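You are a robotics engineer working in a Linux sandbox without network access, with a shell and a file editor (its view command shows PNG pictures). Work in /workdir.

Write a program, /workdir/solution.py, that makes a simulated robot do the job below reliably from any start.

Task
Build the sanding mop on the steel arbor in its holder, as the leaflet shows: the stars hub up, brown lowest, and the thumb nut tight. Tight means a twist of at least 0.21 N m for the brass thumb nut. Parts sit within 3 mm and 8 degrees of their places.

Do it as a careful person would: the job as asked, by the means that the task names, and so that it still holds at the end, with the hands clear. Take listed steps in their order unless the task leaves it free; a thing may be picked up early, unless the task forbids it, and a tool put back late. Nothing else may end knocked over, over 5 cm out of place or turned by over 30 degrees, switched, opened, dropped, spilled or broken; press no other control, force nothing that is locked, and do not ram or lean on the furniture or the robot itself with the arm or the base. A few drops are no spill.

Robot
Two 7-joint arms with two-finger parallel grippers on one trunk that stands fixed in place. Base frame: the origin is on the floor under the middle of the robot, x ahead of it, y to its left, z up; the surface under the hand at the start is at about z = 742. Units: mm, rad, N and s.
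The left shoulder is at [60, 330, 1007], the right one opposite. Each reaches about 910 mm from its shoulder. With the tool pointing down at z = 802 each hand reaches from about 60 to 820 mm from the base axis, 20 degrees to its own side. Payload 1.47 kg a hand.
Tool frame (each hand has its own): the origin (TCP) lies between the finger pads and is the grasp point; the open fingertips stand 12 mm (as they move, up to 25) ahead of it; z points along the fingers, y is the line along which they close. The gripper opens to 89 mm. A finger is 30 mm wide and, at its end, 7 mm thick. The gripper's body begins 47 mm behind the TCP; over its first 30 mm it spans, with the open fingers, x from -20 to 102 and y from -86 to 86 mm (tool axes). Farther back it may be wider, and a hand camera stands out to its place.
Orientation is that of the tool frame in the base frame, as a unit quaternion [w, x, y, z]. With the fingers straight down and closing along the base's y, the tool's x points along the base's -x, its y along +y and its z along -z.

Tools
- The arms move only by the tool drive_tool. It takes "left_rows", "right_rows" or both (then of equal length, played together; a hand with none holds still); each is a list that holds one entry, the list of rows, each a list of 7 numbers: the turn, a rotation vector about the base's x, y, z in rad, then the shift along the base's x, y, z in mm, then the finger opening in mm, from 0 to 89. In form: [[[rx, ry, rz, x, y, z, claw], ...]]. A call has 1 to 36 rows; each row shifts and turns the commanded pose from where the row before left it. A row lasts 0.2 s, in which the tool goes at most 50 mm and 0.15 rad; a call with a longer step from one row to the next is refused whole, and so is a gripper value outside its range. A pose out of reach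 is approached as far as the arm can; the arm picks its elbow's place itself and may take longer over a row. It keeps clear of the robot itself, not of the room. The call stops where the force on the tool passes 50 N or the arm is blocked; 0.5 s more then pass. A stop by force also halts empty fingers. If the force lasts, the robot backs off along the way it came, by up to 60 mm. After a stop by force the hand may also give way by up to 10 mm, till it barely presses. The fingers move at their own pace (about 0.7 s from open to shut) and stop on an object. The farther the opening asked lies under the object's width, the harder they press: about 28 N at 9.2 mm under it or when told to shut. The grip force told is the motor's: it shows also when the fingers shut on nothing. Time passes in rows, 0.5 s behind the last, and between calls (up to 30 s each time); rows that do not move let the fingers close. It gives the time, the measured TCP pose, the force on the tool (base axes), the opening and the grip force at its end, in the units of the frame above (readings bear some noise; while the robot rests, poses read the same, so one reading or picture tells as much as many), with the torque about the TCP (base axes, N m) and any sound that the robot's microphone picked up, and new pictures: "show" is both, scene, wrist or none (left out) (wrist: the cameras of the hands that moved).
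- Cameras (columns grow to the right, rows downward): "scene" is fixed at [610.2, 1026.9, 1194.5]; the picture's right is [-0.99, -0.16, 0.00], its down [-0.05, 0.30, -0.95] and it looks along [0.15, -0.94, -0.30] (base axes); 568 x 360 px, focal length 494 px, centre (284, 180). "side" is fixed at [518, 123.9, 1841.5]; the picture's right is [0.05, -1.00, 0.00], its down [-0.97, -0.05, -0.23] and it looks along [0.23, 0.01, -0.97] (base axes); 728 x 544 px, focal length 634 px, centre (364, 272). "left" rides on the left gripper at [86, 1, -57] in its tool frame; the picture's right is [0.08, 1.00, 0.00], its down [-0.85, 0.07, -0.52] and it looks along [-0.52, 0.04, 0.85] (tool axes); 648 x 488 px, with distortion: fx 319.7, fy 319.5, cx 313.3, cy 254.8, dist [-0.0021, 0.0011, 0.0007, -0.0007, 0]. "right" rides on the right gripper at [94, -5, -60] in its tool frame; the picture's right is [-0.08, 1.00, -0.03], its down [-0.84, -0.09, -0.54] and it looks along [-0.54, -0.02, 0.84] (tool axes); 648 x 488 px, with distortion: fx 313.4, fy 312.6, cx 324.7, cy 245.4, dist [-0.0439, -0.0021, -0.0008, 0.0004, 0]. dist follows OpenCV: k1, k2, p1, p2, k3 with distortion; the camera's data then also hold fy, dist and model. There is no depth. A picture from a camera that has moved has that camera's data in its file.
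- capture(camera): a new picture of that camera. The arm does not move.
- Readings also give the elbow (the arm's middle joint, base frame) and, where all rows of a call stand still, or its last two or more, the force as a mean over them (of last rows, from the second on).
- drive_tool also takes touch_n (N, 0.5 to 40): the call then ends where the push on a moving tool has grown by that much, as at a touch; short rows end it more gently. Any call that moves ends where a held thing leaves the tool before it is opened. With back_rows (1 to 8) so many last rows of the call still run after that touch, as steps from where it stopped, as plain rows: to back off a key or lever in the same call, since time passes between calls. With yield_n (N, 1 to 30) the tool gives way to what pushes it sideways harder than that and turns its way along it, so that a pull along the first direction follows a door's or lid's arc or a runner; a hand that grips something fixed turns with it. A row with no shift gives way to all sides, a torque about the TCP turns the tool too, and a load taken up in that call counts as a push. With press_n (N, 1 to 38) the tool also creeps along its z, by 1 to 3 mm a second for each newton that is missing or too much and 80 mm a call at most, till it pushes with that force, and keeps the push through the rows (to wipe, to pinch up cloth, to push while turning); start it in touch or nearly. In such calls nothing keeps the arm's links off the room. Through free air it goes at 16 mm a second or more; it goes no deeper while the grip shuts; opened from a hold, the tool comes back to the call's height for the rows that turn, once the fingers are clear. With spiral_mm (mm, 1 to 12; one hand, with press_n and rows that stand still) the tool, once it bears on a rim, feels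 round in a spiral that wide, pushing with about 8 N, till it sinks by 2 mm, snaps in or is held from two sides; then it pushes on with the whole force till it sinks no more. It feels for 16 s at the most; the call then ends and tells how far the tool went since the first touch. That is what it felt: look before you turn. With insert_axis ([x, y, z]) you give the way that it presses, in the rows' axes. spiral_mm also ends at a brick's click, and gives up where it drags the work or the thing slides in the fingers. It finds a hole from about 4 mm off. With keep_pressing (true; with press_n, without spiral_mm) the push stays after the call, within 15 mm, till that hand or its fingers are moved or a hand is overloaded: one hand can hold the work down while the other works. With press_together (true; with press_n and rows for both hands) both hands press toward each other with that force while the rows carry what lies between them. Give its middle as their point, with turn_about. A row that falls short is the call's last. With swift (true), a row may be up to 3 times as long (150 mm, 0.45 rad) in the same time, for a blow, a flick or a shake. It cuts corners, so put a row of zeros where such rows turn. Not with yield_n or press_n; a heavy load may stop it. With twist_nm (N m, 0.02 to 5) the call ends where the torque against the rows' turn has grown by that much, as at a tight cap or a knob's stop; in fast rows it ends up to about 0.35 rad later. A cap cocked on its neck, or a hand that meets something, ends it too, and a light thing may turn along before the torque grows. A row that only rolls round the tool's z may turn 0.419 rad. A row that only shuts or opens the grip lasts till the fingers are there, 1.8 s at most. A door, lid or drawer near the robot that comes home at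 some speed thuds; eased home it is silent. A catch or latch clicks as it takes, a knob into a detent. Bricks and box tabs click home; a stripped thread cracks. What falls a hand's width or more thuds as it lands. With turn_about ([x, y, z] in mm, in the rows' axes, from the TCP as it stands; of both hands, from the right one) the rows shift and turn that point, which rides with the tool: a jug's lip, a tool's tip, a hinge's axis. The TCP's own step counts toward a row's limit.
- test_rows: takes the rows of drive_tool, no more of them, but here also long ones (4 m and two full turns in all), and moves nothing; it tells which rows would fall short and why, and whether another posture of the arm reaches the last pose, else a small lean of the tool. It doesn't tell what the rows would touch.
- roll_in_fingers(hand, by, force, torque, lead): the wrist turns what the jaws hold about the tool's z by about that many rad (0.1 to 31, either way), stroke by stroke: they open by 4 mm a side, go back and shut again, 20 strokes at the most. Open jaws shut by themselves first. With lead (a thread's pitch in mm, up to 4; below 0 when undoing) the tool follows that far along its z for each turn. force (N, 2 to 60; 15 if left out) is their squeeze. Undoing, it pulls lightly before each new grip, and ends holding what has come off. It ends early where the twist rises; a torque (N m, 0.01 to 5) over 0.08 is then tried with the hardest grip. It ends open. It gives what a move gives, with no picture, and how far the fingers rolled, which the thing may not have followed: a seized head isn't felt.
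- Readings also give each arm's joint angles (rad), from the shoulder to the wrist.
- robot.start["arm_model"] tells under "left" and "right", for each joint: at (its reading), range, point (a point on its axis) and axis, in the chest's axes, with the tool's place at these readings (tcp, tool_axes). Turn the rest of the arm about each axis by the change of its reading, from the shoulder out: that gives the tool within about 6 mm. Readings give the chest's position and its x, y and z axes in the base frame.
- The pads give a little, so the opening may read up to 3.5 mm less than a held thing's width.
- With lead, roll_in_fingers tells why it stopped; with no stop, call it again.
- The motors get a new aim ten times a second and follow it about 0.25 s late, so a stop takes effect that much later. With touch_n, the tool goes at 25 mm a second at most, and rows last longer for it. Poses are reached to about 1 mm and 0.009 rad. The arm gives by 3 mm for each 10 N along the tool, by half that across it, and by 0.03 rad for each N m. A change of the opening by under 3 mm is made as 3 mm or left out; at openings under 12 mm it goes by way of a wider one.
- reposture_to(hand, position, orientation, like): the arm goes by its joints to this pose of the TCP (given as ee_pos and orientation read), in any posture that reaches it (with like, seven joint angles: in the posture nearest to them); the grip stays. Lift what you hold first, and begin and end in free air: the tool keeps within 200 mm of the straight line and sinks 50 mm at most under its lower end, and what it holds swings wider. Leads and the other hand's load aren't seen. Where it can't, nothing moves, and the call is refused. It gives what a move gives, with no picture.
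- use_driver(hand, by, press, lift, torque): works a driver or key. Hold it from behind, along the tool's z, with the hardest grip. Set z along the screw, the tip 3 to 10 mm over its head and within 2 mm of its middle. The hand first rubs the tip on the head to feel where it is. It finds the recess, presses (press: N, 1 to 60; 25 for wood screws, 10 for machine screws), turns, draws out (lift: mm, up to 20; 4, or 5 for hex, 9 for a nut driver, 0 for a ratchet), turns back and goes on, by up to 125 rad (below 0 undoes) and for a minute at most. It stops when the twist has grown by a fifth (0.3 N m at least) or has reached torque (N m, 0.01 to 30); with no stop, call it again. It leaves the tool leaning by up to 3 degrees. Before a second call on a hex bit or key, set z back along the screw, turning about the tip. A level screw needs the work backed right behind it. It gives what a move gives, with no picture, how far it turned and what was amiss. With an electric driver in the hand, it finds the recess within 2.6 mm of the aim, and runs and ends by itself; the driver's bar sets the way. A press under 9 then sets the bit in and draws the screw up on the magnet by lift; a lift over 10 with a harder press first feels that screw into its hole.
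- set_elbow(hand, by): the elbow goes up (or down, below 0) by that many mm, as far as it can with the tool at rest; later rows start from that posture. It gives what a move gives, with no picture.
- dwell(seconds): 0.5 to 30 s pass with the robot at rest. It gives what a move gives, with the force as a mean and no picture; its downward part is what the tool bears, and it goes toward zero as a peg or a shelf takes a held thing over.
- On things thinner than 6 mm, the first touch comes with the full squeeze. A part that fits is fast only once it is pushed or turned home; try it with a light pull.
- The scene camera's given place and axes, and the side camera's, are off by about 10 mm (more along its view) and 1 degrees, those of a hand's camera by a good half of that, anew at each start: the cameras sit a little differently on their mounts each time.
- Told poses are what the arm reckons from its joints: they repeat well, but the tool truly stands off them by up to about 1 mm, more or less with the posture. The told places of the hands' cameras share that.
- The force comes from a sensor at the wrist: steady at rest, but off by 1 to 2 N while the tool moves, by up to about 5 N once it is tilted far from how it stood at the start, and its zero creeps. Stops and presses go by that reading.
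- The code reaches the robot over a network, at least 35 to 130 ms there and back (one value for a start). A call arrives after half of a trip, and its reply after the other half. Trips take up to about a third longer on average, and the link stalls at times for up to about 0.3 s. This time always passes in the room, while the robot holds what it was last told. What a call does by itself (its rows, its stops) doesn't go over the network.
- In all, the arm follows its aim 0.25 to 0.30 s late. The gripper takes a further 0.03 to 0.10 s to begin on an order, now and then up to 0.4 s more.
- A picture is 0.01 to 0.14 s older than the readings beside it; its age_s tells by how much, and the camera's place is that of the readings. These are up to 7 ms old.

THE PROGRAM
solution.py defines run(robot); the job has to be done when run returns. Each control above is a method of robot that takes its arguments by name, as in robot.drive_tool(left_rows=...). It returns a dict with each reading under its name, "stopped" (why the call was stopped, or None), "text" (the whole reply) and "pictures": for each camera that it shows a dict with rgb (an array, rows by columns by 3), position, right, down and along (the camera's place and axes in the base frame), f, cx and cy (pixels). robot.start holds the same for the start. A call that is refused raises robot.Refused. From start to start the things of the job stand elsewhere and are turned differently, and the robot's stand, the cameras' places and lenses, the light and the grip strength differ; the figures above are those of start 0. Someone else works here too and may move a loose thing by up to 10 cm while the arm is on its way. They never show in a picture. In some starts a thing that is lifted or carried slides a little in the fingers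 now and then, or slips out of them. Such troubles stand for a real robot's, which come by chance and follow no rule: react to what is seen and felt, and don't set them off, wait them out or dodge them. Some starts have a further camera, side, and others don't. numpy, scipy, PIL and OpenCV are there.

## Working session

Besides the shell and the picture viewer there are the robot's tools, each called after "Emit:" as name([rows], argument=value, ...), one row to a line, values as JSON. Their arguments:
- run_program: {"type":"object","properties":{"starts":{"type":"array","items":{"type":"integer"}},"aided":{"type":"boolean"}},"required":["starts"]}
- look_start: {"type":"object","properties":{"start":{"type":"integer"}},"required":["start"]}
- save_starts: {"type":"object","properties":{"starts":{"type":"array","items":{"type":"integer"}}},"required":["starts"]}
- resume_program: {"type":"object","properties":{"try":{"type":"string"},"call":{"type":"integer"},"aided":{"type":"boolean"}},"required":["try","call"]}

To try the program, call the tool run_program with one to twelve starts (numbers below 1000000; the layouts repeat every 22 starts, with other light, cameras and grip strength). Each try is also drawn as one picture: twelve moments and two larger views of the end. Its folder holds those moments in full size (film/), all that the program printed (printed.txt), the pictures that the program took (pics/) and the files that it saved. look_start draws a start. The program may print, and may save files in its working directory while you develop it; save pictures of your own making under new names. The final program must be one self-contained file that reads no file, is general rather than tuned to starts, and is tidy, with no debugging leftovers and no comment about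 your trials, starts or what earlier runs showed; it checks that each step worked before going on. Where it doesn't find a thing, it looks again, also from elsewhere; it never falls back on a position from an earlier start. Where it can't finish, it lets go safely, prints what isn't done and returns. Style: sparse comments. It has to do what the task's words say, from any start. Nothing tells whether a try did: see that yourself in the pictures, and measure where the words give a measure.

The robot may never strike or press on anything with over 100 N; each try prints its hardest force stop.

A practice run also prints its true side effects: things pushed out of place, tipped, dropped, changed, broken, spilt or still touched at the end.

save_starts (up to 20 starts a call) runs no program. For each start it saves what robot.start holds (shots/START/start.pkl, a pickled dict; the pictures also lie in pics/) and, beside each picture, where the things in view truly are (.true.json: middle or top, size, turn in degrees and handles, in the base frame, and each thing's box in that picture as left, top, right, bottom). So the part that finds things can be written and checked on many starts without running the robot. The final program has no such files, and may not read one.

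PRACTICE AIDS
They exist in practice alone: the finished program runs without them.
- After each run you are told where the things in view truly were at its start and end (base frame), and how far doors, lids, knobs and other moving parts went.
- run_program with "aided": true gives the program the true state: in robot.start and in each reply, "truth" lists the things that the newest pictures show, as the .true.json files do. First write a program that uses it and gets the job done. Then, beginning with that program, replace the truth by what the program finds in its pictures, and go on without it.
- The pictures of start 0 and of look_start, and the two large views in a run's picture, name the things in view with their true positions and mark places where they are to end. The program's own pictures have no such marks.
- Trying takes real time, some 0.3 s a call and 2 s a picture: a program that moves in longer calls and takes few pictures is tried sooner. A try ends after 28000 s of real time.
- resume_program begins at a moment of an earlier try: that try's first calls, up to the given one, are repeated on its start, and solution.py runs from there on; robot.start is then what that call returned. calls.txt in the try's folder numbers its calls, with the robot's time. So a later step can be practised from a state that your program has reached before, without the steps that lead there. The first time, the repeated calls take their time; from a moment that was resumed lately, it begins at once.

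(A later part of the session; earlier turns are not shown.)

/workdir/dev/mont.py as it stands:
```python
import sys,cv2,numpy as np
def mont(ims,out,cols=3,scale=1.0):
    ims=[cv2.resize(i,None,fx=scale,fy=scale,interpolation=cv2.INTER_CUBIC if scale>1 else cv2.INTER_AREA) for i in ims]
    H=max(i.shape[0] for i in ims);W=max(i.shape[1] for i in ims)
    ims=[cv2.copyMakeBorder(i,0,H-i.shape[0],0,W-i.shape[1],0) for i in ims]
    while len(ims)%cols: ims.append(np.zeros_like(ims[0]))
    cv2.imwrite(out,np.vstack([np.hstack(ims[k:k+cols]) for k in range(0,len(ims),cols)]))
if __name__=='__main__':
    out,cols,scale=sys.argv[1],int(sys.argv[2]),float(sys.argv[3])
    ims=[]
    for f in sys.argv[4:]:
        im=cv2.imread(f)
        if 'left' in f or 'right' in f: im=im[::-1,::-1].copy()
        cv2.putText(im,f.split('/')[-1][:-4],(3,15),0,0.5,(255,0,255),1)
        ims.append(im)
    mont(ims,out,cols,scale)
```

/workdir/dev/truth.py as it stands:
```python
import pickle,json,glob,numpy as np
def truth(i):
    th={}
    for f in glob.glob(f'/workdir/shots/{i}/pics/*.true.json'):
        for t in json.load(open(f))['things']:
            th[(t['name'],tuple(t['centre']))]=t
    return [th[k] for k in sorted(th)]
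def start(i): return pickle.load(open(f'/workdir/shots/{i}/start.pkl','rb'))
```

Emit:
run_program(starts=[5,9,13,16,28,29], aided=true)

```text
start 5: the program ran to its end; ended at 131 s after 81 calls; force stops 0; side effects: mop nut is still touched; picture: runs/007_start5/film.png
truly, at the start (base frame, mm): metal flange middle [672.0, 433.0, 742.0], turned 29.0 degrees; brown sanding star middle [691.0, 28.0, 743.0], turned 0.0 degrees; wooden spacer middle [316.0, 158.0, 741.0], turned -145.0 degrees; red sanding star middle [569.0, -48.0, 743.0], turned 59.0 degrees; wooden spacer middle [473.0, 181.0, 741.0], turned -149.0 degrees; orange sanding star middle [701.0, 534.0, 743.0], turned 138.0 degrees; wooden spacer middle [585.0, 163.0, 741.0], turned 106.0 degrees; yellow sanding star middle [446.0, 387.0, 743.0], turned 141.0 degrees; metal flange middle [457.0, 261.0, 742.0], turned -51.0 degrees; brass thumb nut middle [720.0, 312.0, 743.0], turned 151.0 degrees; steel arbor middle [575.0, 260.0, 818.0], turned -88.0 degrees
truly, at the end (base frame, mm): metal flange middle [672.0, 433.0, 742.0], turned 29.0 degrees; brown sanding star middle [691.0, 28.0, 743.0], turned 0.0 degrees; wooden spacer middle [575.0, 260.0, 795.0], turned -113.0 degrees; red sanding star middle [569.0, -48.0, 743.0], turned 59.0 degrees; wooden spacer middle [473.0, 181.0, 741.0], turned -149.0 degrees; orange sanding star middle [701.0, 534.0, 743.0], turned 138.0 degrees; wooden spacer middle [585.0, 163.0, 741.0], turned 106.0 degrees; yellow sanding star middle [575.0, 260.0, 806.0], turned 37.0 degrees; metal flange middle [575.0, 260.0, 785.0], turned -146.0 degrees; brass thumb nut middle [574.0, 260.0, 892.0], turned 51.0 degrees; steel arbor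 middle [575.0, 260.0, 818.0], turned -88.0 degrees; sanding mop leaflet middle [867.0, 259.0, 870.0], turned -88.0 degrees
.6 0.3 2.6] [ 3.  0. -1.] F [0.1 0.7 0.1] w 46.4 0.1 {} 
  l wall 67 91.3 [446.2 387.  767.9] err [0.2 0.  2.2] [ 3.  0. -4.] F [-0.1  0.1 -0.1] w 46.4 0.0 {'touch_n': 5} 
  l wall 69 93.1 [446.2 387.  768. ] err [0.2 0.  2.3] [ 3.  0. -4.] F [-0.1 -0.1  0. ] w 26.5 27.4 {} 
HELD grip [-0.1 -0.2 24. ] [446.0, 387.0, 744.0] 0 141.0
  l wall 71 95.0 [445.1 386.7 954.4] err [-0.9 -0.3  2.4] [ 3.  0. -4.] F [-0.3  0.3  0.4] w 26.5 27.5 {} 
  l wall 75 98.5 [575.3 259.8 954.1] err [ 0.3 -0.2  2.1] [-0. -2.  1.] F [-0.2  0.1 -0.2] w 26.5 27.6 {} 
  l wall 76 99.8 [574.9 260.3 929.9] err [-0.1  0.3  2.2] [-0. -2.  3.] F [0.3 0.3 0. ] w 26.5 27.3 {} 
HELD held [-0.  -0.7 24.9] [575.0, 261.0, 905.0] 0 42.0
  l wall 80 103.0 [574.8 259.9 913. ] err [-0.2 -0.1  2.3] [-0. -2.  3.] F [ 0.1  0.3 -0.1] w 26.5 27.7 {'touch_n': 3} 
  l wall 86 106.6 [575.  259.5 853.2] err [ 0.  -0.5  2.2] [-0. -2.  3.] F [ 0.1  0.  -0.2] w 26.5 27.6 {'touch_n': 5} 
HELD low [-0.1 -0.5 24.2] [575.0, 260.0, 829.0] 0 42.0
  l wall 88 107.8 [574.6 259.6 853.3] err [-0.4 -0.4  2.3] [-0. -2.  3.] F [-0.3  0.3  0.2] w 37.6 0.0 {} 
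  l wall 89 109.3 [574.7 260.3 954.7] err [-0.3  0.3  2.7] [-0. -4.  3.] F [0.  0.  0.2] w 37.6 0.1 {} 
HELD after [ -0.3   0.3 149.7] [575.0, 260.0, 805.0] 0 37.0
== brass 0
  l wall 91 112.8 [720.2 311.6 954.2] err [ 0.2 -0.4  2.2] [-0.  3. -1.] F [ 0.1  0.3 -0.4] w 47.5 0.0 {} 
  l wall 92 114.5 [720.8 311.6 811.6] err [ 0.8 -0.4  4.6] [ 0. -3. -1.] F [-0.2  0.   0.7] w 47.5 0.1 {} 
  l wall 94 117.3 [719.3 311.7 760.7] err [-0.7 -0.3 -2. ] [-0.  3. -1.] F [-0.1  0.5  0.2] w 47.5 0.2 {'touch_n': 5} 
  l wall 95 118.6 [719.3 311.8 762.2] err [-0.7 -0.2 -0.5] [-3. -0. -1.] F [-1.   0.2  3.4] w 30.1 26.2 {} 
HELD grip [ 0.2  0.7 19.2] [720.0, 312.0, 743.0] 0 151.0
  l wall 98 121.2 [719.6 312.  949.5] err [-0.4  0.  -2.5] [-0.  3. -1.] F [-0.2 -0.3 -0.2] w 30.1 26.9 {} 
  l wall 101 125.3 [573.9 259.6 950.1] err [-1.1 -0.4 -1.9] [ 2. -2.  5.] F [-0.3 -0.1 -0.7] w 30.1 26.3 {} 
  l wall 103 127.4 [574.1 259.9 922.4] err [-0.9 -0.1 -2.3] [ 2. -4.  5.] F [-0.6  0.1 -0.4] w 30.1 26.4 {} 
HELD held [-0.3 -1.  19.4] [574.0, 261.0, 903.0] 0 51.0
  l wall 112 131.2 [574.6 259.7 911.3] err [-0.4 -0.3  6.6] [ 2. -4.  5.] F [ 0.2 -0.2  0.6] w 30.1 26.8 {'touch_n': 4} stopped in row 15 (left hand): the force on the tool changed by as much as was asked; the commanded pose now lies on the row's line, as far along as the tool got
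HELD on [-0.7 -0.2 19.3] [574.0, 260.0, 892.0] 0 51.0

start 9: the program ran to its end; ended at 123 s after 80 calls; force stops 0; side effects: mop nut is still touched; picture: runs/007_start9/film.png
truly, at the start (base frame, mm): metal flange middle [591.0, 427.0, 754.0], turned -33.0 degrees; brown sanding star middle [452.0, 154.0, 755.0], turned 139.0 degrees; wooden spacer middle [606.0, 129.0, 753.0], turned 176.0 degrees; red sanding star middle [789.0, 480.0, 755.0], turned -73.0 degrees; wooden spacer middle [701.0, 256.0, 753.0], turned 101.0 degrees; orange sanding star middle [742.0, 140.0, 755.0], turned 53.0 degrees; wooden spacer middle [498.0, 536.0, 753.0], turned -101.0 degrees; yellow sanding star middle [592.0, 607.0, 755.0], turned 174.0 degrees; metal flange middle [773.0, 390.0, 754.0], turned 109.0 degrees; brass thumb nut middle [587.0, 214.0, 755.0], turned 135.0 degrees; steel arbor middle [630.0, 316.0, 830.0], turned -95.0 degrees
truly, at the end (base frame, mm): metal flange middle [630.0, 316.0, 797.0], turned -123.0 degrees; brown sanding star middle [630.0, 316.0, 818.0], turned 160.0 degrees; wooden spacer middle [606.0, 129.0, 753.0], turned 176.0 degrees; red sanding star middle [789.0, 480.0, 755.0], turned -73.0 degrees; wooden spacer middle [701.0, 256.0, 753.0], turned 101.0 degrees; orange sanding star middle [742.0, 140.0, 755.0], turned 53.0 degrees; wooden spacer middle [630.0, 316.0, 807.0], turned -140.0 degrees; yellow sanding star middle [592.0, 607.0, 755.0], turned 174.0 degrees; metal flange middle [773.0, 390.0, 754.0], turned 109.0 degrees; brass thumb nut middle [630.0, 316.0, 904.0], turned -135.0 degrees; steel arbor middle [630.0, 316.0, 830.0], turned -95.0 degrees; sanding mop leaflet middle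 [918.0, 186.0, 882.0], turned -97.0 degrees
 ] [-1. -4.  1.] F [0.  0.2 0.3] w 45.6 0.1 {} 
  l wall 67 87.8 [451.7 154.1 778.5] err [-0.3  0.1  0.8] [-1. -4.  1.] F [ 0.  -0.3  0. ] w 45.6 0.1 {'touch_n': 5} 
  l wall 69 89.3 [451.5 154.3 778.2] err [-0.5  0.3  0.5] [-3. -5.  1.] F [ 0.  -0.3  0.1] w 26.4 27.6 {} 
HELD grip [ 0.  -0.9 22.2] [452.0, 155.0, 756.0] 0 138.0
  l wall 71 91.1 [450.4 155.  963.5] err [-1.6  1.  -0.5] [-1. -4.  1.] F [-0.3 -0.2 -0.7] w 26.4 27.4 {} 
  l wall 74 93.2 [629.6 316.6 964.6] err [-0.4  0.6  0.6] [ 2. -0. -5.] F [ 0.1  0.1 -0.6] w 26.4 27.5 {} 
  l wall 75 94.5 [628.9 315.3 940.2] err [-1.1 -0.7  0.5] [ 4. -2. -3.] F [ 0.  -0.1 -0.2] w 26.4 27.3 {} 
HELD held [ 0.  -0.6 22.2] [629.0, 316.0, 918.0] 0 161.0
  l wall 80 97.7 [629.1 316.  923. ] err [-0.9  0.   0.3] [ 4. -0. -3.] F [ 0.  -0.2 -0.2] w 26.4 27.4 {'touch_n': 3} 
  l wall 88 101.3 [629.6 316.4 863.4] err [-0.4  0.4  0.4] [ 4. -2. -3.] F [ 0.2 -0.5 -0.2] w 26.4 27.7 {'touch_n': 5} 
HELD low [ 0.3 -0.5 22.4] [630.0, 317.0, 841.0] 0 161.0
  l wall 90 102.5 [629.4 316.4 863.2] err [-0.6  0.4  0.2] [ 4. -2. -3.] F [ 0.1 -0.2  0.1] w 38.4 0.1 {} 
  l wall 91 103.8 [628.6 315.7 964.6] err [-1.4 -0.3  0.6] [-2. -2. -3.] F [-0.1 -0.1  0. ] w 38.4 0.0 {} 
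HELD after [  1.1  -0.6 147.6] [630.0, 316.0, 817.0] 0 160.0
== brass 0
  l wall 93 106.9 [586.5 213.7 964.5] err [-0.5 -0.3  0.5] [-0. -3.  1.] F [ 0.3 -0.3  0. ] w 48.4 0.1 {} 
  l wall 94 108.5 [586.8 214.  819.6] err [-0.2  0.   0.6] [ 0.  3. -2.] F [ 0.2 -0.6  0.2] w 48.4 0.0 {} 
  l wall 96 111.1 [585.8 213.8 774.9] err [-1.2 -0.2  0.2] [ 0.  3. -2.] F [-0.1 -0.2 -0.2] w 48.4 0.0 {'touch_n': 5} 
  l wall 97 112.4 [586.3 213.7 776.2] err [-0.7 -0.3  1.5] [ 0.  3. -2.] F [ 0.8 -0.6  1.3] w 29.1 22.8 {} 
HELD grip [-0.3 -0.8 21.2] [587.0, 214.0, 755.0] 0 134.0
  l wall 99 114.2 [585.7 214.2 964.3] err [-1.3  0.2  0.3] [ 0.  3. -2.] F [ 0.1 -0.1 -1.1] w 29.1 22.8 {} 
  l wall 103 117.0 [629.5 315.5 965.2] err [-0.5 -0.5  1.2] [0. 2. 3.] F [ 0.  -0.6 -1.1] w 29.1 22.2 {} 
  l wall 104 118.3 [629.2 315.7 937.9] err [-0.8 -0.3  1.2] [0. 0. 3.] F [ 0.2 -0.2 -0.4] w 29.1 22.5 {} 
HELD held [-0.2 -0.3 20.9] [629.0, 316.0, 917.0] 0 -135.0
  l wall 113 122.4 [629.4 315.4 925.1] err [-0.6 -0.6  8.4] [0. 0. 3.] F [ 0.3 -0.3  0.3] w 29.1 22.0 {'touch_n': 4} stopped in row 17 (left hand): the force on the tool changed by as much as was asked; the commanded pose now lies on the row's line, as far along as the tool got
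HELD on [ 0.6 -0.6 21.1] [630.0, 316.0, 904.0] 0 -135.0

start 13: the program ran to its end; ended at 115 s after 81 calls; force stops 0; side effects: mop nut is still touched; picture: runs/007_start13/film.png
truly, at the start (base frame, mm): metal flange middle [516.0, 365.0, 751.0], turned -146.0 degrees; brown sanding star middle [688.0, 524.0, 753.0], turned -35.0 degrees; wooden spacer middle [386.0, 275.0, 751.0], turned 8.0 degrees; red sanding star middle [556.0, 516.0, 753.0], turned 105.0 degrees; wooden spacer middle [665.0, 340.0, 751.0], turned -89.0 degrees; orange sanding star middle [594.0, 102.0, 753.0], turned 52.0 degrees; wooden spacer middle [723.0, 395.0, 751.0], turned 15.0 degrees; yellow sanding star middle [441.0, 104.0, 753.0], turned 51.0 degrees; metal flange middle [462.0, 218.0, 751.0], turned -17.0 degrees; brass thumb nut middle [664.0, 198.0, 752.0], turned 126.0 degrees; steel arbor middle [572.0, 299.0, 827.0], turned -90.0 degrees
truly, at the end (base frame, mm): metal flange middle [516.0, 365.0, 751.0], turned -146.0 degrees; brown sanding star middle [688.0, 524.0, 753.0], turned -35.0 degrees; wooden spacer middle [572.0, 299.0, 804.0], turned 105.0 degrees; red sanding star middle [556.0, 516.0, 753.0], turned 105.0 degrees; wooden spacer middle [665.0, 340.0, 751.0], turned -89.0 degrees; orange sanding star middle [594.0, 102.0, 753.0], turned 52.0 degrees; wooden spacer middle [723.0, 395.0, 751.0], turned 15.0 degrees; yellow sanding star middle [572.0, 300.0, 815.0], turned 79.0 degrees; metal flange middle [572.0, 300.0, 794.0], turned 72.0 degrees; brass thumb nut middle [573.0, 300.0, 901.0], turned -146.0 degrees; steel arbor middle [572.0, 300.0, 827.0], turned -90.0 degrees; sanding mop leaflet middle [873.0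, 264.0, 879.0], turned -88.0 degrees
5.8] err [-0.7  1.3 -0.2] [-1. -2.  5.] F [ 0.1 -0.4 -0.1] w 45.5 0.1 {} 
  l wall 67 83.0 [440.1 105.6 775. ] err [-0.9  1.6  0.3] [-3. -3.  5.] F [0.2 0.1 0.2] w 45.5 0.0 {'touch_n': 5} 
  l wall 68 84.2 [440.  105.7 775.1] err [-1.   1.7  0.4] [-1. -2.  5.] F [0.  0.1 0.4] w 26.8 23.2 {} 
HELD grip [ 1.2  0.1 22.1] [441.0, 105.0, 753.0] 0 51.0
  l wall 70 85.8 [439.7 105.5 960.9] err [-1.3  1.5 -0.1] [-1. -2.  5.] F [ 0.  -0.3  0.3] w 26.8 23.1 {} 
  l wall 72 87.6 [571.7 300.3 961.3] err [-0.3  1.3  0.3] [ 2. -4.  2.] F [-0.6 -0.6  0.2] w 26.8 22.9 {} 
  l wall 73 88.7 [571.2 300.7 936.4] err [-0.8  1.7 -0.3] [ 4. -4.  2.] F [-0.2 -0.2  0. ] w 26.8 22.7 {} 
HELD held [ 0.7 -0.3 22.4] [572.0, 301.0, 914.0] 0 78.0
  l wall 78 91.8 [571.5 300.6 920. ] err [-0.5  1.6  0.3] [-4.  2.  2.] F [-0.1 -0.4 -0.1] w 26.8 23.0 {'touch_n': 3} 
  l wall 85 95.3 [571.1 300.3 860.3] err [-0.9  1.3  0.3] [-4.  2.  2.] F [-0.2 -0.4  0. ] w 26.8 22.9 {'touch_n': 5} 
HELD low [ 1.   0.2 22.3] [572.0, 300.0, 838.0] 0 78.0
  l wall 87 96.4 [571.1 300.4 860.4] err [-0.9  1.4  0.4] [-4.  2.  2.] F [-0.2 -0.2  0.1] w 37.6 0.0 {} 
  l wall 88 97.5 [571.1 300.5 960.8] err [-0.9  1.5 -0.2] [-4.  4.  2.] F [ 0.4  0.1 -0.8] w 37.6 0.0 {} 
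HELD after [  0.6   0.9 145.8] [571.0, 299.0, 815.0] 0 79.0
== brass 0
  l wall 90 100.4 [664.2 199.1 961.7] err [0.2 1.1 0.7] [4. 1. 1.] F [ 0.  -0.1  0.5] w 47.5 0.1 {} 
  l wall 92 101.9 [663.4 199.  816.1] err [-0.6  1.   0.1] [3. 3. 4.] F [ 0.3  0.5 -0.3] w 47.5 0.1 {} 
  l wall 93 104.4 [664.2 199.4 772.4] err [0.2 1.4 0.7] [4. 1. 4.] F [ 0.1 -0.3  0.4] w 47.5 0.0 {'touch_n': 5} 
  l wall 94 105.5 [663.9 199.3 772.2] err [-0.1  1.3  0.5] [4. 1. 4.] F [-0.2 -0.1  0.3] w 29.7 25.4 {} 
HELD grip [ 1.4 -0.2 20.2] [664.0, 198.0, 752.0] 0 126.0
  l wall 97 107.3 [663.6 199.1 961.7] err [-0.4  1.1  0.7] [4. 1. 4.] F [ 0.  -0.2 -0.6] w 29.7 25.6 {} 
  l wall 99 110.1 [571.3 300.7 962. ] err [-0.7  1.7  1. ] [-0. -2. -2.] F [-0.1 -0.4 -0.6] w 29.7 25.5 {} 
  l wall 100 111.3 [571.6 300.3 934.9] err [-0.4  1.3  1.2] [-0. -0. -2.] F [-0.2  0.5 -0.6] w 29.7 25.5 {} 
HELD held [ 1.4  0.2 20.9] [573.0, 300.0, 914.0] 0 -146.0
  l wall 110 115.3 [571.9 300.  921.8] err [-0.1  1.   8.1] [-0. -2. -2.] F [-0.2 -0.1  0. ] w 29.7 25.4 {'touch_n': 4} stopped in row 17 (left hand): the force on the tool changed by as much as was asked; the commanded pose now lies on the row's line, as far along as the tool got
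HELD on [ 1.1 -0.1 20.8] [573.0, 300.0, 901.0] 1 -146.0

start 16: the program ran to its end; ended at 118 s after 81 calls; force stops 0; side effects: mop nut is still touched; picture: runs/007_start16/film.png
truly, at the start (base frame, mm): metal flange middle [573.0, 462.0, 743.0], turned -67.0 degrees; brown sanding star middle [507.0, 59.0, 745.0], turned -147.0 degrees; wooden spacer middle [679.0, 335.0, 743.0], turned -173.0 degrees; red sanding star middle [716.0, 199.0, 745.0], turned 44.0 degrees; wooden spacer middle [701.0, 432.0, 743.0], turned -133.0 degrees; orange sanding star middle [645.0, 598.0, 745.0], turned 76.0 degrees; wooden spacer middle [424.0, 380.0, 743.0], turned -61.0 degrees; yellow sanding star middle [472.0, 507.0, 745.0], turned -95.0 degrees; metal flange middle [488.0, 243.0, 743.0], turned -160.0 degrees; brass thumb nut middle [421.0, 254.0, 744.0], turned -141.0 degrees; steel arbor middle [578.0, 327.0, 819.0], turned -83.0 degrees
truly, at the end (base frame, mm): metal flange middle [573.0, 462.0, 743.0], turned -67.0 degrees; brown sanding star middle [507.0, 59.0, 745.0], turned -147.0 degrees; wooden spacer middle [679.0, 335.0, 743.0], turned -173.0 degrees; red sanding star middle [716.0, 199.0, 745.0], turned 44.0 degrees; wooden spacer middle [701.0, 432.0, 743.0], turned -133.0 degrees; orange sanding star middle [645.0, 598.0, 745.0], turned 76.0 degrees; wooden spacer middle [578.0, 327.0, 796.0], turned -148.0 degrees; yellow sanding star middle [578.0, 327.0, 807.0], turned -118.0 degrees; metal flange middle [578.0, 327.0, 787.0], turned -77.0 degrees; brass thumb nut middle [576.0, 325.0, 902.0], turned -49.0 degrees; steel arbor middle [579.0, 327.0, 820.0], turned -83.0 degrees; sanding mop leaflet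 middle [876.0, 308.0, 871.0], turned -82.0 degrees
 err [-1.1 -0.7  1.2] [-2.  2. -1.] F [0.  0.  0.2] w 46.1 0.2 {} 
  l wall 65 85.9 [470.8 506.1 768.2] err [-1.2 -0.9  1.5] [-2. -0. -1.] F [0.2 0.1 0.3] w 46.1 0.0 {'touch_n': 5} 
  l wall 65 86.9 [470.5 506.2 768. ] err [-1.5 -0.8  1.3] [-2. -0. -3.] F [0.2 0.  0.2] w 26.8 22.5 {} 
HELD grip [ 1.7 -0.2 23. ] [472.0, 507.0, 745.0] 0 -95.0
  l wall 67 88.6 [469.9 505.5 954.7] err [-2.1 -1.5  1.7] [-2.  2. -1.] F [ 0.1  0.  -0.3] w 26.8 22.6 {} 
  l wall 69 90.6 [576.8 325.6 954.1] err [-1.2 -1.4  1.1] [-2. -2.  2.] F [ 0.1  0.3 -0.1] w 26.8 22.5 {} 
  l wall 70 91.8 [576.5 325.8 930. ] err [-1.5 -1.2  1.3] [-2. -2.  4.] F [ 0.2 -0.2  0.1] w 26.8 21.9 {} 
HELD held [ 1.5  0.8 23. ] [578.0, 325.0, 907.0] 0 -118.0
  l wall 74 94.9 [576.5 326.  913.3] err [-1.5 -1.   1.6] [-2. -2.  4.] F [ 0.1  0.1 -0.2] w 26.8 22.5 {'touch_n': 3} 
  l wall 80 98.6 [576.5 326.4 853.4] err [-1.5 -0.6  1.4] [-2. -2.  2.] F [-0.1  0.   0. ] w 26.8 22.9 {'touch_n': 5} 
HELD low [ 1.5  0.3 23.4] [578.0, 326.0, 830.0] 0 -118.0
  l wall 81 99.7 [576.5 326.4 853.3] err [-1.5 -0.6  1.3] [-2. -2.  2.] F [0.1 0.  0.3] w 38.0 0.1 {} 
  l wall 82 100.9 [576.6 326.3 953.5] err [-1.4 -0.7  0.5] [-2.  0.  4.] F [ 0.1  0.2 -0.4] w 38.0 0.1 {} 
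HELD after [  1.4  -1.  146.5] [578.0, 327.0, 807.0] 0 -118.0
== brass 0
  l wall 84 104.0 [419.5 252.7 954. ] err [-1.5 -1.3  1. ] [ 0. -0. -5.] F [ 0.  -0.3  0.1] w 48.1 0.1 {} 
  l wall 86 105.6 [419.3 252.9 809.2] err [-1.7 -1.1  1.2] [-3.  3. -2.] F [0.1 0.2 0. ] w 48.1 0.0 {} 
  l wall 87 108.1 [419.9 252.9 765.6] err [-1.1 -1.1  1.9] [-4.  1. -2.] F [0.1 0.3 0.3] w 48.1 0.0 {'touch_n': 5} 
  l wall 88 109.1 [419.7 252.9 765.5] err [-1.3 -1.1  1.8] [-4.  1. -2.] F [0.  0.2 0.2] w 29.2 23.4 {} 
HELD grip [-1.2 -0.3 20.5] [420.0, 254.0, 745.0] 0 -140.0
  l wall 91 110.8 [419.  253.3 955.2] err [-2.  -0.7  2.2] [-4.  1. -2.] F [ 0.4  0.1 -0.5] w 29.2 23.9 {} 
  l wall 93 113.8 [577.  326.6 955.9] err [-1.  -0.4  2.9] [-4. -2. -2.] F [0.2 0.1 0. ] w 29.2 23.7 {} 
  l wall 95 115.1 [576.5 325.5 927.7] err [-1.5 -1.5  2. ] [-4.  0. -2.] F [-0.2  0.4 -0.3] w 29.2 24.1 {} 
HELD held [-1.5  0.4 20.7] [575.0, 325.0, 907.0] 0 -49.0
  l wall 99 117.6 [577.2 325.7 922.4] err [-0.8 -1.3 16.7] [-4.  0. -2.] F [0.  0.1 0.6] w 29.2 23.8 {'touch_n': 4} stopped in row 9 (left hand): the force on the tool changed by as much as was asked; the commanded pose now lies on the row's line, as far along as the tool got
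HELD on [-1.2  0.6 20.4] [576.0, 325.0, 902.0] 0 -49.0

start 28: the program ran to its end; ended at 122 s after 81 calls; force stops 0; side effects: mop nut is still touched; picture: runs/007_start28/film.png
truly, at the start (base frame, mm): metal flange middle [688.0, 438.0, 750.0], turned -42.0 degrees; brown sanding star middle [640.0, 568.0, 752.0], turned 151.0 degrees; wooden spacer middle [439.0, 461.0, 750.0], turned 45.0 degrees; red sanding star middle [702.0, 240.0, 752.0], turned -109.0 degrees; wooden spacer middle [523.0, 517.0, 750.0], turned 93.0 degrees; orange sanding star middle [543.0, 691.0, 752.0], turned 35.0 degrees; wooden spacer middle [372.0, 463.0, 750.0], turned 82.0 degrees; yellow sanding star middle [348.0, 206.0, 752.0], turned 116.0 degrees; metal flange middle [507.0, 262.0, 750.0], turned 15.0 degrees; brass thumb nut middle [564.0, 322.0, 751.0], turned 62.0 degrees; steel arbor middle [578.0, 412.0, 826.0], turned -80.0 degrees
truly, at the end (base frame, mm): metal flange middle [688.0, 438.0, 750.0], turned -42.0 degrees; brown sanding star middle [640.0, 568.0, 752.0], turned 151.0 degrees; wooden spacer middle [439.0, 461.0, 750.0], turned 45.0 degrees; red sanding star middle [702.0, 240.0, 752.0], turned -109.0 degrees; wooden spacer middle [523.0, 517.0, 750.0], turned 93.0 degrees; orange sanding star middle [543.0, 691.0, 752.0], turned 35.0 degrees; wooden spacer middle [577.0, 412.0, 803.0], turned 68.0 degrees; yellow sanding star middle [578.0, 412.0, 814.0], turned 147.0 degrees; metal flange middle [577.0, 412.0, 794.0], turned 111.0 degrees; brass thumb nut middle [577.0, 412.0, 901.0], turned 163.0 degrees; steel arbor middle [577.0, 412.0, 827.0], turned -80.0 degrees; sanding mop leaflet middle [866.0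, 481.0, 878.0], turned -80.0 degrees
 1.5] [ 1.  4. -0.] F [-0.1  0.5 -0.5] w 46.0 0.0 {} 
  l wall 68 87.4 [346.1 205.4 774.8] err [-1.9 -0.6  1.1] [ 0.  2. -0.] F [-0.3  0.1 -0.1] w 46.0 0.1 {'touch_n': 5} 
  l wall 69 88.9 [346.2 205.4 774.9] err [-1.8 -0.6  1.2] [ 0.  2. -0.] F [-0.4  0.1 -0.4] w 26.4 24.4 {} 
HELD grip [ 1.9 -0.4 22.9] [348.0, 205.0, 752.0] 0 116.0
  l wall 72 90.7 [346.3 206.3 961.1] err [-1.7  0.3  1.1] [-2.  2. -0.] F [-0.5  0.2 -0.6] w 26.4 24.9 {} 
  l wall 74 92.9 [577.2 412.6 962. ] err [-0.8  0.6  2. ] [-2. -0. -3.] F [ 0.3  0.5 -1. ] w 26.4 24.4 {} 
  l wall 75 94.1 [576.7 412.  937.4] err [-1.3  0.   1.7] [ 0. -2. -1.] F [ 0.   0.3 -0.5] w 26.4 24.7 {} 
HELD held [ 1.2  0.2 23.4] [578.0, 412.0, 914.0] 0 148.0
  l wall 79 97.2 [577.1 411.9 920.2] err [-0.9 -0.1  1.5] [-0. -0. -1.] F [-0.3  0.3 -0.5] w 26.4 24.0 {'touch_n': 3} 
  l wall 86 100.8 [576.8 412.1 860.2] err [-1.2  0.1  1.2] [-0. -0. -1.] F [-0.3  0.1  0. ] w 26.4 24.6 {'touch_n': 5} 
HELD low [ 1.2  0.3 23.2] [578.0, 412.0, 837.0] 0 148.0
  l wall 88 102.0 [576.7 412.2 860.3] err [-1.3  0.2  1.3] [-0. -0. -1.] F [-0.4  0.4  0. ] w 37.6 0.1 {} 
  l wall 89 103.2 [576.3 412.1 961.6] err [-1.7  0.1  1.6] [ 0. -2. -1.] F [ 0.   0.3 -0.6] w 37.6 0.0 {} 
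HELD after [  1.4   0.3 147.6] [578.0, 412.0, 814.0] 0 147.0
== brass 0
  l wall 91 106.6 [562.3 322.4 961.5] err [-1.7  0.4  1.5] [ 1. -4. -2.] F [-0.3  0.4 -0.2] w 47.6 0.0 {} 
  l wall 93 108.2 [562.5 321.5 816.2] err [-1.5 -0.5  1.2] [1. 1. 1.] F [-0.2  0.4 -0.3] w 47.6 0.0 {} 
  l wall 94 110.8 [562.8 322.7 772.5] err [-1.2  0.7  1.8] [ 3. -0.  1.] F [-0.4  0.4 -0.2] w 47.6 0.1 {'touch_n': 5} 
  l wall 95 111.8 [562.5 322.6 772.2] err [-1.5  0.6  1.5] [1. 1. 1.] F [-0.4  0.5 -0.1] w 30.0 23.9 {} 
HELD grip [ 0.6  0.5 20.2] [562.0, 322.0, 752.0] 0 62.0
  l wall 97 113.6 [562.7 321.9 961.8] err [-1.3 -0.1  1.8] [1. 1. 1.] F [-0.2 -0.1 -0.9] w 30.0 23.7 {} 
  l wall 100 116.8 [577.  412.1 962.5] err [-1.   0.1  2.5] [2. 4. 1.] F [-0.5  0.3 -0.8] w 30.0 23.8 {} 
  l wall 101 118.0 [577.1 411.9 934.7] err [-0.9 -0.1  2. ] [ 2.  4. -1.] F [-0.3  0.4 -0.9] w 30.0 23.9 {} 
HELD held [-0.  -0.1 20.7] [577.0, 412.0, 914.0] 0 163.0
  l wall 108 121.8 [577.5 411.6 921.6] err [-0.5 -0.4  8.9] [-0.  2. -1.] F [-0.2  0.2  0. ] w 30.0 24.1 {'touch_n': 4} stopped in row 15 (left hand): the force on the tool changed by as much as was asked; the commanded pose now lies on the row's line, as far along as the tool got
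HELD on [-0.4 -0.5 20.6] [577.0, 412.0, 901.0] 0 163.0

start 29: the program ran to its end; ended at 131 s after 80 calls; force stops 0; side effects: mop nut is still touched; picture: runs/007_start29/film.png
truly, at the start (base frame, mm): metal flange middle [492.0, 186.0, 738.0], turned -101.0 degrees; brown sanding star middle [533.0, 324.0, 740.0], turned 129.0 degrees; wooden spacer middle [604.0, 215.0, 738.0], turned 0.0 degrees; red sanding star middle [508.0, -76.0, 740.0], turned -99.0 degrees; wooden spacer middle [630.0, -212.0, 738.0], turned 107.0 degrees; orange sanding star middle [684.0, -114.0, 740.0], turned -74.0 degrees; wooden spacer middle [582.0, -18.0, 738.0], turned 156.0 degrees; yellow sanding star middle [716.0, 400.0, 740.0], turned 100.0 degrees; metal flange middle [666.0, 13.0, 738.0], turned -34.0 degrees; brass thumb nut middle [670.0, 190.0, 739.0], turned -43.0 degrees; steel arbor middle [559.0, 81.0, 814.0], turned -90.0 degrees
truly, at the end (base frame, mm): metal flange middle [559.0, 81.0, 781.0], turned 134.0 degrees; brown sanding star middle [559.0, 81.0, 802.0], turned 109.0 degrees; wooden spacer middle [559.0, 81.0, 791.0], turned -114.0 degrees; red sanding star middle [508.0, -76.0, 740.0], turned -99.0 degrees; wooden spacer middle [630.0, -212.0, 738.0], turned 107.0 degrees; orange sanding star middle [684.0, -114.0, 740.0], turned -74.0 degrees; wooden spacer middle [582.0, -18.0, 738.0], turned 156.0 degrees; yellow sanding star middle [716.0, 400.0, 740.0], turned 100.0 degrees; metal flange middle [666.0, 13.0, 738.0], turned -34.0 degrees; brass thumb nut middle [559.0, 82.0, 889.0], turned -162.0 degrees; steel arbor middle [559.0, 81.0, 814.0], turned -90.0 degrees; sanding mop leaflet middle [870.0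, 61.0, 866.0], turned -90.0 degrees
535.2 325.3 804. ] err [2.2 1.3 1. ] [-0. -0. -1.] F [0.1 0.2 0.4] w 45.9 0.1 {} 
  l wall 76 94.2 [534.5 324.7 762. ] err [1.5 0.7 0.3] [-0. -0. -1.] F [0.  0.  0.2] w 45.9 0.0 {'touch_n': 5} 
  l wall 78 96.0 [534.5 324.9 762.8] err [1.5 0.9 1.1] [-0. -0. -1.] F [0.1 0.1 0. ] w 26.3 22.2 {} 
HELD grip [-1.5 -0.1 22.8] [533.0, 325.0, 740.0] 0 130.0
  l wall 81 97.8 [533.4 325.3 948.1] err [0.4 1.3 0.1] [ 0.  2. -1.] F [ 0.2  0.1 -0.7] w 26.3 22.1 {} 
  l wall 83 99.8 [560.5  81.8 948.7] err [1.5 0.8 0.7] [ 1. -6. -3.] F [ 0.4  0.3 -0.3] w 26.3 22.4 {} 
  l wall 84 101.1 [560.2  82.2 924.1] err [1.2 1.2 0.4] [ 3.  3. -3.] F [-0.2 -0.1 -0.2] w 26.3 21.9 {} 
HELD held [-1.3 -0.2 23.1] [559.0, 83.0, 901.0] 0 104.0
  l wall 89 104.3 [560.5  81.7 907.8] err [1.5 0.7 1.1] [ 2.  1. -3.] F [-0.1 -0.1  0.1] w 26.3 21.9 {'touch_n': 3} 
  l wall 96 108.0 [560.3  81.8 847.5] err [1.3 0.8 0.5] [ 3.  3. -3.] F [-0.2 -0.4 -0.3] w 26.3 22.0 {'touch_n': 5} 
HELD low [-1.6 -0.5 22.5] [559.0, 83.0, 825.0] 0 104.0
  l wall 98 109.2 [560.4  82.  847.7] err [1.4 1.  0.7] [ 3.  3. -3.] F [ 0.1 -0.2 -0.1] w 37.7 0.0 {} 
  l wall 98 110.4 [559.9  82.4 948.1] err [0.9 1.4 0.1] [ 0.  2. -3.] F [ 0.   0.3 -0.1] w 37.7 0.0 {} 
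HELD after [1.000e-01 1.600e+00 1.461e+02] [559.0, 81.0, 802.0] 0 109.0
== brass 0
  l wall 101 114.2 [670.7 191.6 947.8] err [ 0.7  1.6 -0.2] [-0.  3. -1.] F [0.  0.  0.1] w 47.7 0.0 {} 
  l wall 102 116.0 [670.7 191.5 803.6] err [0.7 1.5 0.6] [-0.  3. -4.] F [-0.3  0.3 -0.2] w 47.7 0.0 {} 
  l wall 104 118.6 [671.5 191.5 759.4] err [1.5 1.5 0.7] [ 0. -0. -4.] F [-0.2  0.   0.1] w 47.7 0.2 {'touch_n': 5} 
  l wall 105 119.8 [671.4 191.5 759.6] err [1.4 1.5 0.9] [ 0. -0. -4.] F [-0.6  0.1  0.4] w 28.9 25.5 {} 
HELD grip [-1.5 -0.4 20.6] [671.0, 190.0, 739.0] 0 -44.0
  l wall 108 121.8 [670.9 192.1 949.1] err [0.9 2.1 1.1] [-0.  3. -4.] F [-0.1  0.2 -0.7] w 28.9 24.9 {} 
  l wall 112 125.5 [560.1  82.1 949.7] err [1.1 1.1 1.7] [ 1. -2. -1.] F [-0.1 -0.4 -0.9] w 28.9 24.1 {} 
  l wall 113 126.7 [560.1  82.1 921.8] err [1.1 1.1 1.1] [ 1. -2.  3.] F [-0.2 -0.5 -0.5] w 28.9 24.2 {} 
HELD held [-1.4 -0.3 19.8] [559.0, 83.0, 902.0] 0 -162.0
  l wall 121 130.6 [560.3  81.3 908.8] err [1.3 0.3 8.1] [ 1. -2.  3.] F [-0.2  0.   0.1] w 28.9 24.4 {'touch_n': 4} stopped in row 15 (left hand): the force on the tool changed by as much as was asked; the commanded pose now lies on the row's line, as far along as the tool got
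HELD on [-1.5 -0.  19.8] [559.0, 82.0, 889.0] 0 -162.0
```

```bash
cd /workdir; for d in $(ls -d runs/* | tail -6); do echo $d; head -1 $d/printed.txt; grep wall $d/printed.txt | awk 'NR%8==0{printf "%s/%s ",$3,$4} END{print $3"/"$4}'; grep -E "HELD (grip|held)|MOVED|LOST|spiral|sound|left the" $d/printed.txt | cut -c1-220; done
```

```text
runs/007_start13
T0 1799024976.5477014
18/28.6 31/44.9 46/61.5 62/77.3 78/91.8 97/107.3 110/115.3
HELD grip [ 1.4 -0.1 19.8] [461.0, 218.0, 751.0] 0 -16.0
HELD held [ 1.3 -0.3 19.2] [573.0, 301.0, 914.0] 0 72.0
HELD grip [ 2.2 -0.5 20.6] [386.0, 274.0, 751.0] 0 8.0
HELD held [ 1.7 -0.  20.5] [573.0, 300.0, 913.0] 0 96.0
HELD grip [ 1.2  0.1 22.1] [441.0, 105.0, 753.0] 0 51.0
HELD held [ 0.7 -0.3 22.4] [572.0, 301.0, 914.0] 0 78.0
HELD grip [ 1.4 -0.2 20.2] [664.0, 198.0, 752.0] 0 126.0
HELD held [ 1.4  0.2 20.9] [573.0, 300.0, 914.0] 0 -146.0
runs/007_start16
T0 1799024976.8655488
17/29.3 30/46.1 45/63.7 60/79.9 74/94.9 91/110.8 99/117.6
HELD grip [-0.8 -0.4 19.7] [487.0, 243.0, 744.0] 0 -161.0
HELD held [-1.1  0.9 20.1] [576.0, 325.0, 906.0] 0 -70.0
HELD grip [ 1.4  0.  21.7] [423.0, 380.0, 743.0] 0 -61.0
HELD held [ 1.1  0.3 22.5] [578.0, 326.0, 904.0] 0 -153.0
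HELD grip [ 1.7 -0.2 23. ] [472.0, 507.0, 745.0] 0 -95.0
HELD held [ 1.5  0.8 23. ] [578.0, 325.0, 907.0] 0 -118.0
HELD grip [-1.2 -0.3 20.5] [420.0, 254.0, 745.0] 0 -140.0
HELD held [-1.5  0.4 20.7] [575.0, 325.0, 907.0] 0 -49.0
runs/007_start28
T0 1799024975.2860131
19/32.1 33/49.5 49/65.8 63/80.9 79/97.2 97/113.6 108/121.8
HELD grip [ 0.6  0.7 20.3] [505.0, 262.0, 751.0] 0 14.0
HELD held [ 0.3 -0.5 20.7] [577.0, 412.0, 913.0] 0 115.0
HELD grip [ 0.8  0.2 21.8] [372.0, 463.0, 750.0] 0 82.0
HELD held [ 0.3  0.  22.2] [577.0, 412.0, 912.0] 0 68.0
HELD grip [ 1.9 -0.4 22.9] [348.0, 205.0, 752.0] 0 116.0
HELD held [ 1.2  0.2 23.4] [578.0, 412.0, 914.0] 0 148.0
HELD grip [ 0.6  0.5 20.2] [562.0, 322.0, 752.0] 0 62.0
HELD held [-0.  -0.1 20.7] [577.0, 412.0, 914.0] 0 163.0
runs/007_start29
T0 1799024985.872837
21/34.5 37/51.4 53/70.0 73/89.9 96/108.0 112/125.5 121/130.6
HELD grip [-2.4 -0.1 20.4] [493.0, 185.0, 738.0] 0 -102.0
HELD held [-1.6  0.3 20.3] [559.0, 83.0, 900.0] 0 140.0
HELD grip [-0.4 -0.  21.4] [605.0, 215.0, 738.0] 0 0.0
HELD held [-1.1  0.2 21.1] [559.0, 82.0, 900.0] 0 -118.0
HELD grip [-1.5 -0.1 22.8] [533.0, 325.0, 740.0] 0 130.0
HELD held [-1.3 -0.2 23.1] [559.0, 83.0, 901.0] 0 104.0
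HELD grip [-1.5 -0.4 20.6] [671.0, 190.0, 739.0] 0 -44.0
HELD held [-1.4 -0.3 19.8] [559.0, 83.0, 902.0] 0 -162.0
runs/007_start5
T0 1799024976.7645848
19/32.1 33/50.2 48/67.5 62/83.7 80/103.0 98/121.2 112/131.2
HELD grip [-0.1  0.7 22.4] [457.0, 261.0, 742.0] 0 -51.0
HELD held [-0.  -0.9 22.3] [575.0, 261.0, 904.0] 0 -150.0
HELD grip [ 0.2 -0.3 22.4] [316.0, 158.0, 742.0] 0 -145.0
HELD held [ 0.1 -0.3 23. ] [575.0, 260.0, 904.0] 0 -119.0
HELD grip [-0.1 -0.2 24. ] [446.0, 387.0, 744.0] 0 141.0
HELD held [-0.  -0.7 24.9] [575.0, 261.0, 905.0] 0 42.0
HELD grip [ 0.2  0.7 19.2] [720.0, 312.0, 743.0] 0 151.0
HELD held [-0.3 -1.  19.4] [574.0, 261.0, 903.0] 0 51.0
runs/007_start9
T0 1799024985.5666425
18/31.0 33/49.8 47/66.8 64/83.4 88/101.3 103/117.0 113/122.4
HELD grip [ 1.2  0.3 20.1] [591.0, 427.0, 754.0] 0 -33.0
HELD held [ 1.7 -0.8 20.2] [631.0, 317.0, 916.0] 0 -125.0
HELD grip [ 0.5 -1.3 20.5] [497.0, 537.0, 754.0] 0 -101.0
HELD held [ 0.8 -1.1 21.2] [630.0, 317.0, 916.0] 0 -128.0
HELD grip [ 0.  -0.9 22.2] [452.0, 155.0, 756.0] 0 138.0
HELD held [ 0.  -0.6 22.2] [629.0, 316.0, 918.0] 0 161.0
HELD grip [-0.3 -0.8 21.2] [587.0, 214.0, 755.0] 0 134.0
HELD held [-0.2 -0.3 20.9] [629.0, 316.0, 917.0] 0 -135.0
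```

```bash
cd /workdir; cat > dev/data.py <<'E'
import pickle,glob,json,os,numpy as np,cv2
from truth import *
def runlog(d):
    L=pickle.load(open(d+'/log.pkl','rb'))
    for e in L:
        e['pic']['rgb']=cv2.imdecode(e['pic']['rgb'],1)
        yield e
RUNS=sorted(glob.glob('/workdir/runs/00[67]_*'))
def table_of(d): return truth(int(d.split('start')[1]))[0]['foot_top_z'][0]
def allviews(starts=True,cams=('left','right')):
    for d in RUNS:
        T=table_of(d)
        for k,e in enumerate(runlog(d)): yield f"{d.split('_')[-1]}/{k} {e['tag']}",e['pic'],T,e['truth']
    if starts:
      for i in sorted(int(x) for x in os.listdir('/workdir/shots')):
        s=start(i);T=truth(i)[0]['foot_top_z'][0]
        for c in cams: yield f'shot{i} {c}',s['pictures'][c],T,json.load(open(f'/workdir/shots/{i}/pics/000_{c}.true.json'))['things']
def proj(p,X):
    d=np.array(X,float)-p['position'];x=d@p['right']/(d@p['along']);y=d@p['down']/(d@p['along'])
    k1,k2,p1,p2,_=p.get('dist',[0]*5);r=x*x+y*y;s=1+k1*r+k2*r*r
    return np.stack([p['cx']+p['f']*(x*s+2*p1*x*y+p2*(r+2*x*x)),p['cy']+p.get('fy',p['f'])*(y*s+p1*(r+2*y*y)+2*p2*x*y)],-1)
E
cat > /tmp/a.py <<'E'
import sys; sys.path.insert(0,'/workdir/dev')
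from data import *
from mont import mont
an=np.arange(24)*np.pi/12;C=np.stack([np.cos(an),np.sin(an),an*0],1)
out=[];sur=[]
for name,p,T,tr in allviews():
    im=np.log(p['rgb'].astype('f4')+6)
    if 'survey' in name and len(sur)<12: sur.append(p['rgb'][:,:,::-1])
    for t in tr:
        k=t['name'].split()[0]
        if k in('steel','sanding') or t['foot_top_z'][0]>T+2: continue
        R=t['size'][0]/2; z=T+3 if R>40 else t['foot_top_z'][1]
        c=np.array([*t['centre'][:2],z]); a=proj(p,c+C*R*0.65);b=proj(p,c+C*(R+14))
        if (b<0).any() or (b>[647,487]).any(): continue
        f=lambda u:np.median(cv2.remap(im,u[None].astype('f4'),None,1)[0],0)
        out.append((k,name,f(a),f(b)))
pickle.dump(out,open('/tmp/col.pkl','wb'))
mont(sur,'/tmp/b.png',6,0.5)
col=dict(metal=(200,200,200),wooden=(255,120,0),brass=(255,0,255),brown=(30,70,130),red=(0,0,255),orange=(0,140,255),yellow=(0,255,255))
ims=[np.zeros((600,650,3),'u1') for _ in range(3)]
for im in ims:
    for v in np.arange(-.5,2,.5): cv2.line(im,(int(170+v*250),0),(int(170+v*250),600),(50,50,50))
    for v in np.arange(-2,1,.5): cv2.line(im,(0,int(130-v*200)),(650,int(130-v*200)),(50,50,50))
for k,n,a,b in out:
    for im,x,y,c in ((ims[0],a[0]-a[1],a[2]-a[1],col[k]),(ims[0],b[0]-b[1],b[2]-b[1],(0,160,0)),(ims[1],(a-b)[0]-(a-b)[1],(a-b)[2]-(a-b)[1],col[k]),(ims[2],a[0]-a[1],(a-b)[1]-1,col[k])):
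        cv2.circle(im,(int(170+x*250),int(130-y*200)),1,c,-1)
mont(ims,'/tmp/a.png',3)
E
python3 /tmp/a.py
```

```text
(no output)
```

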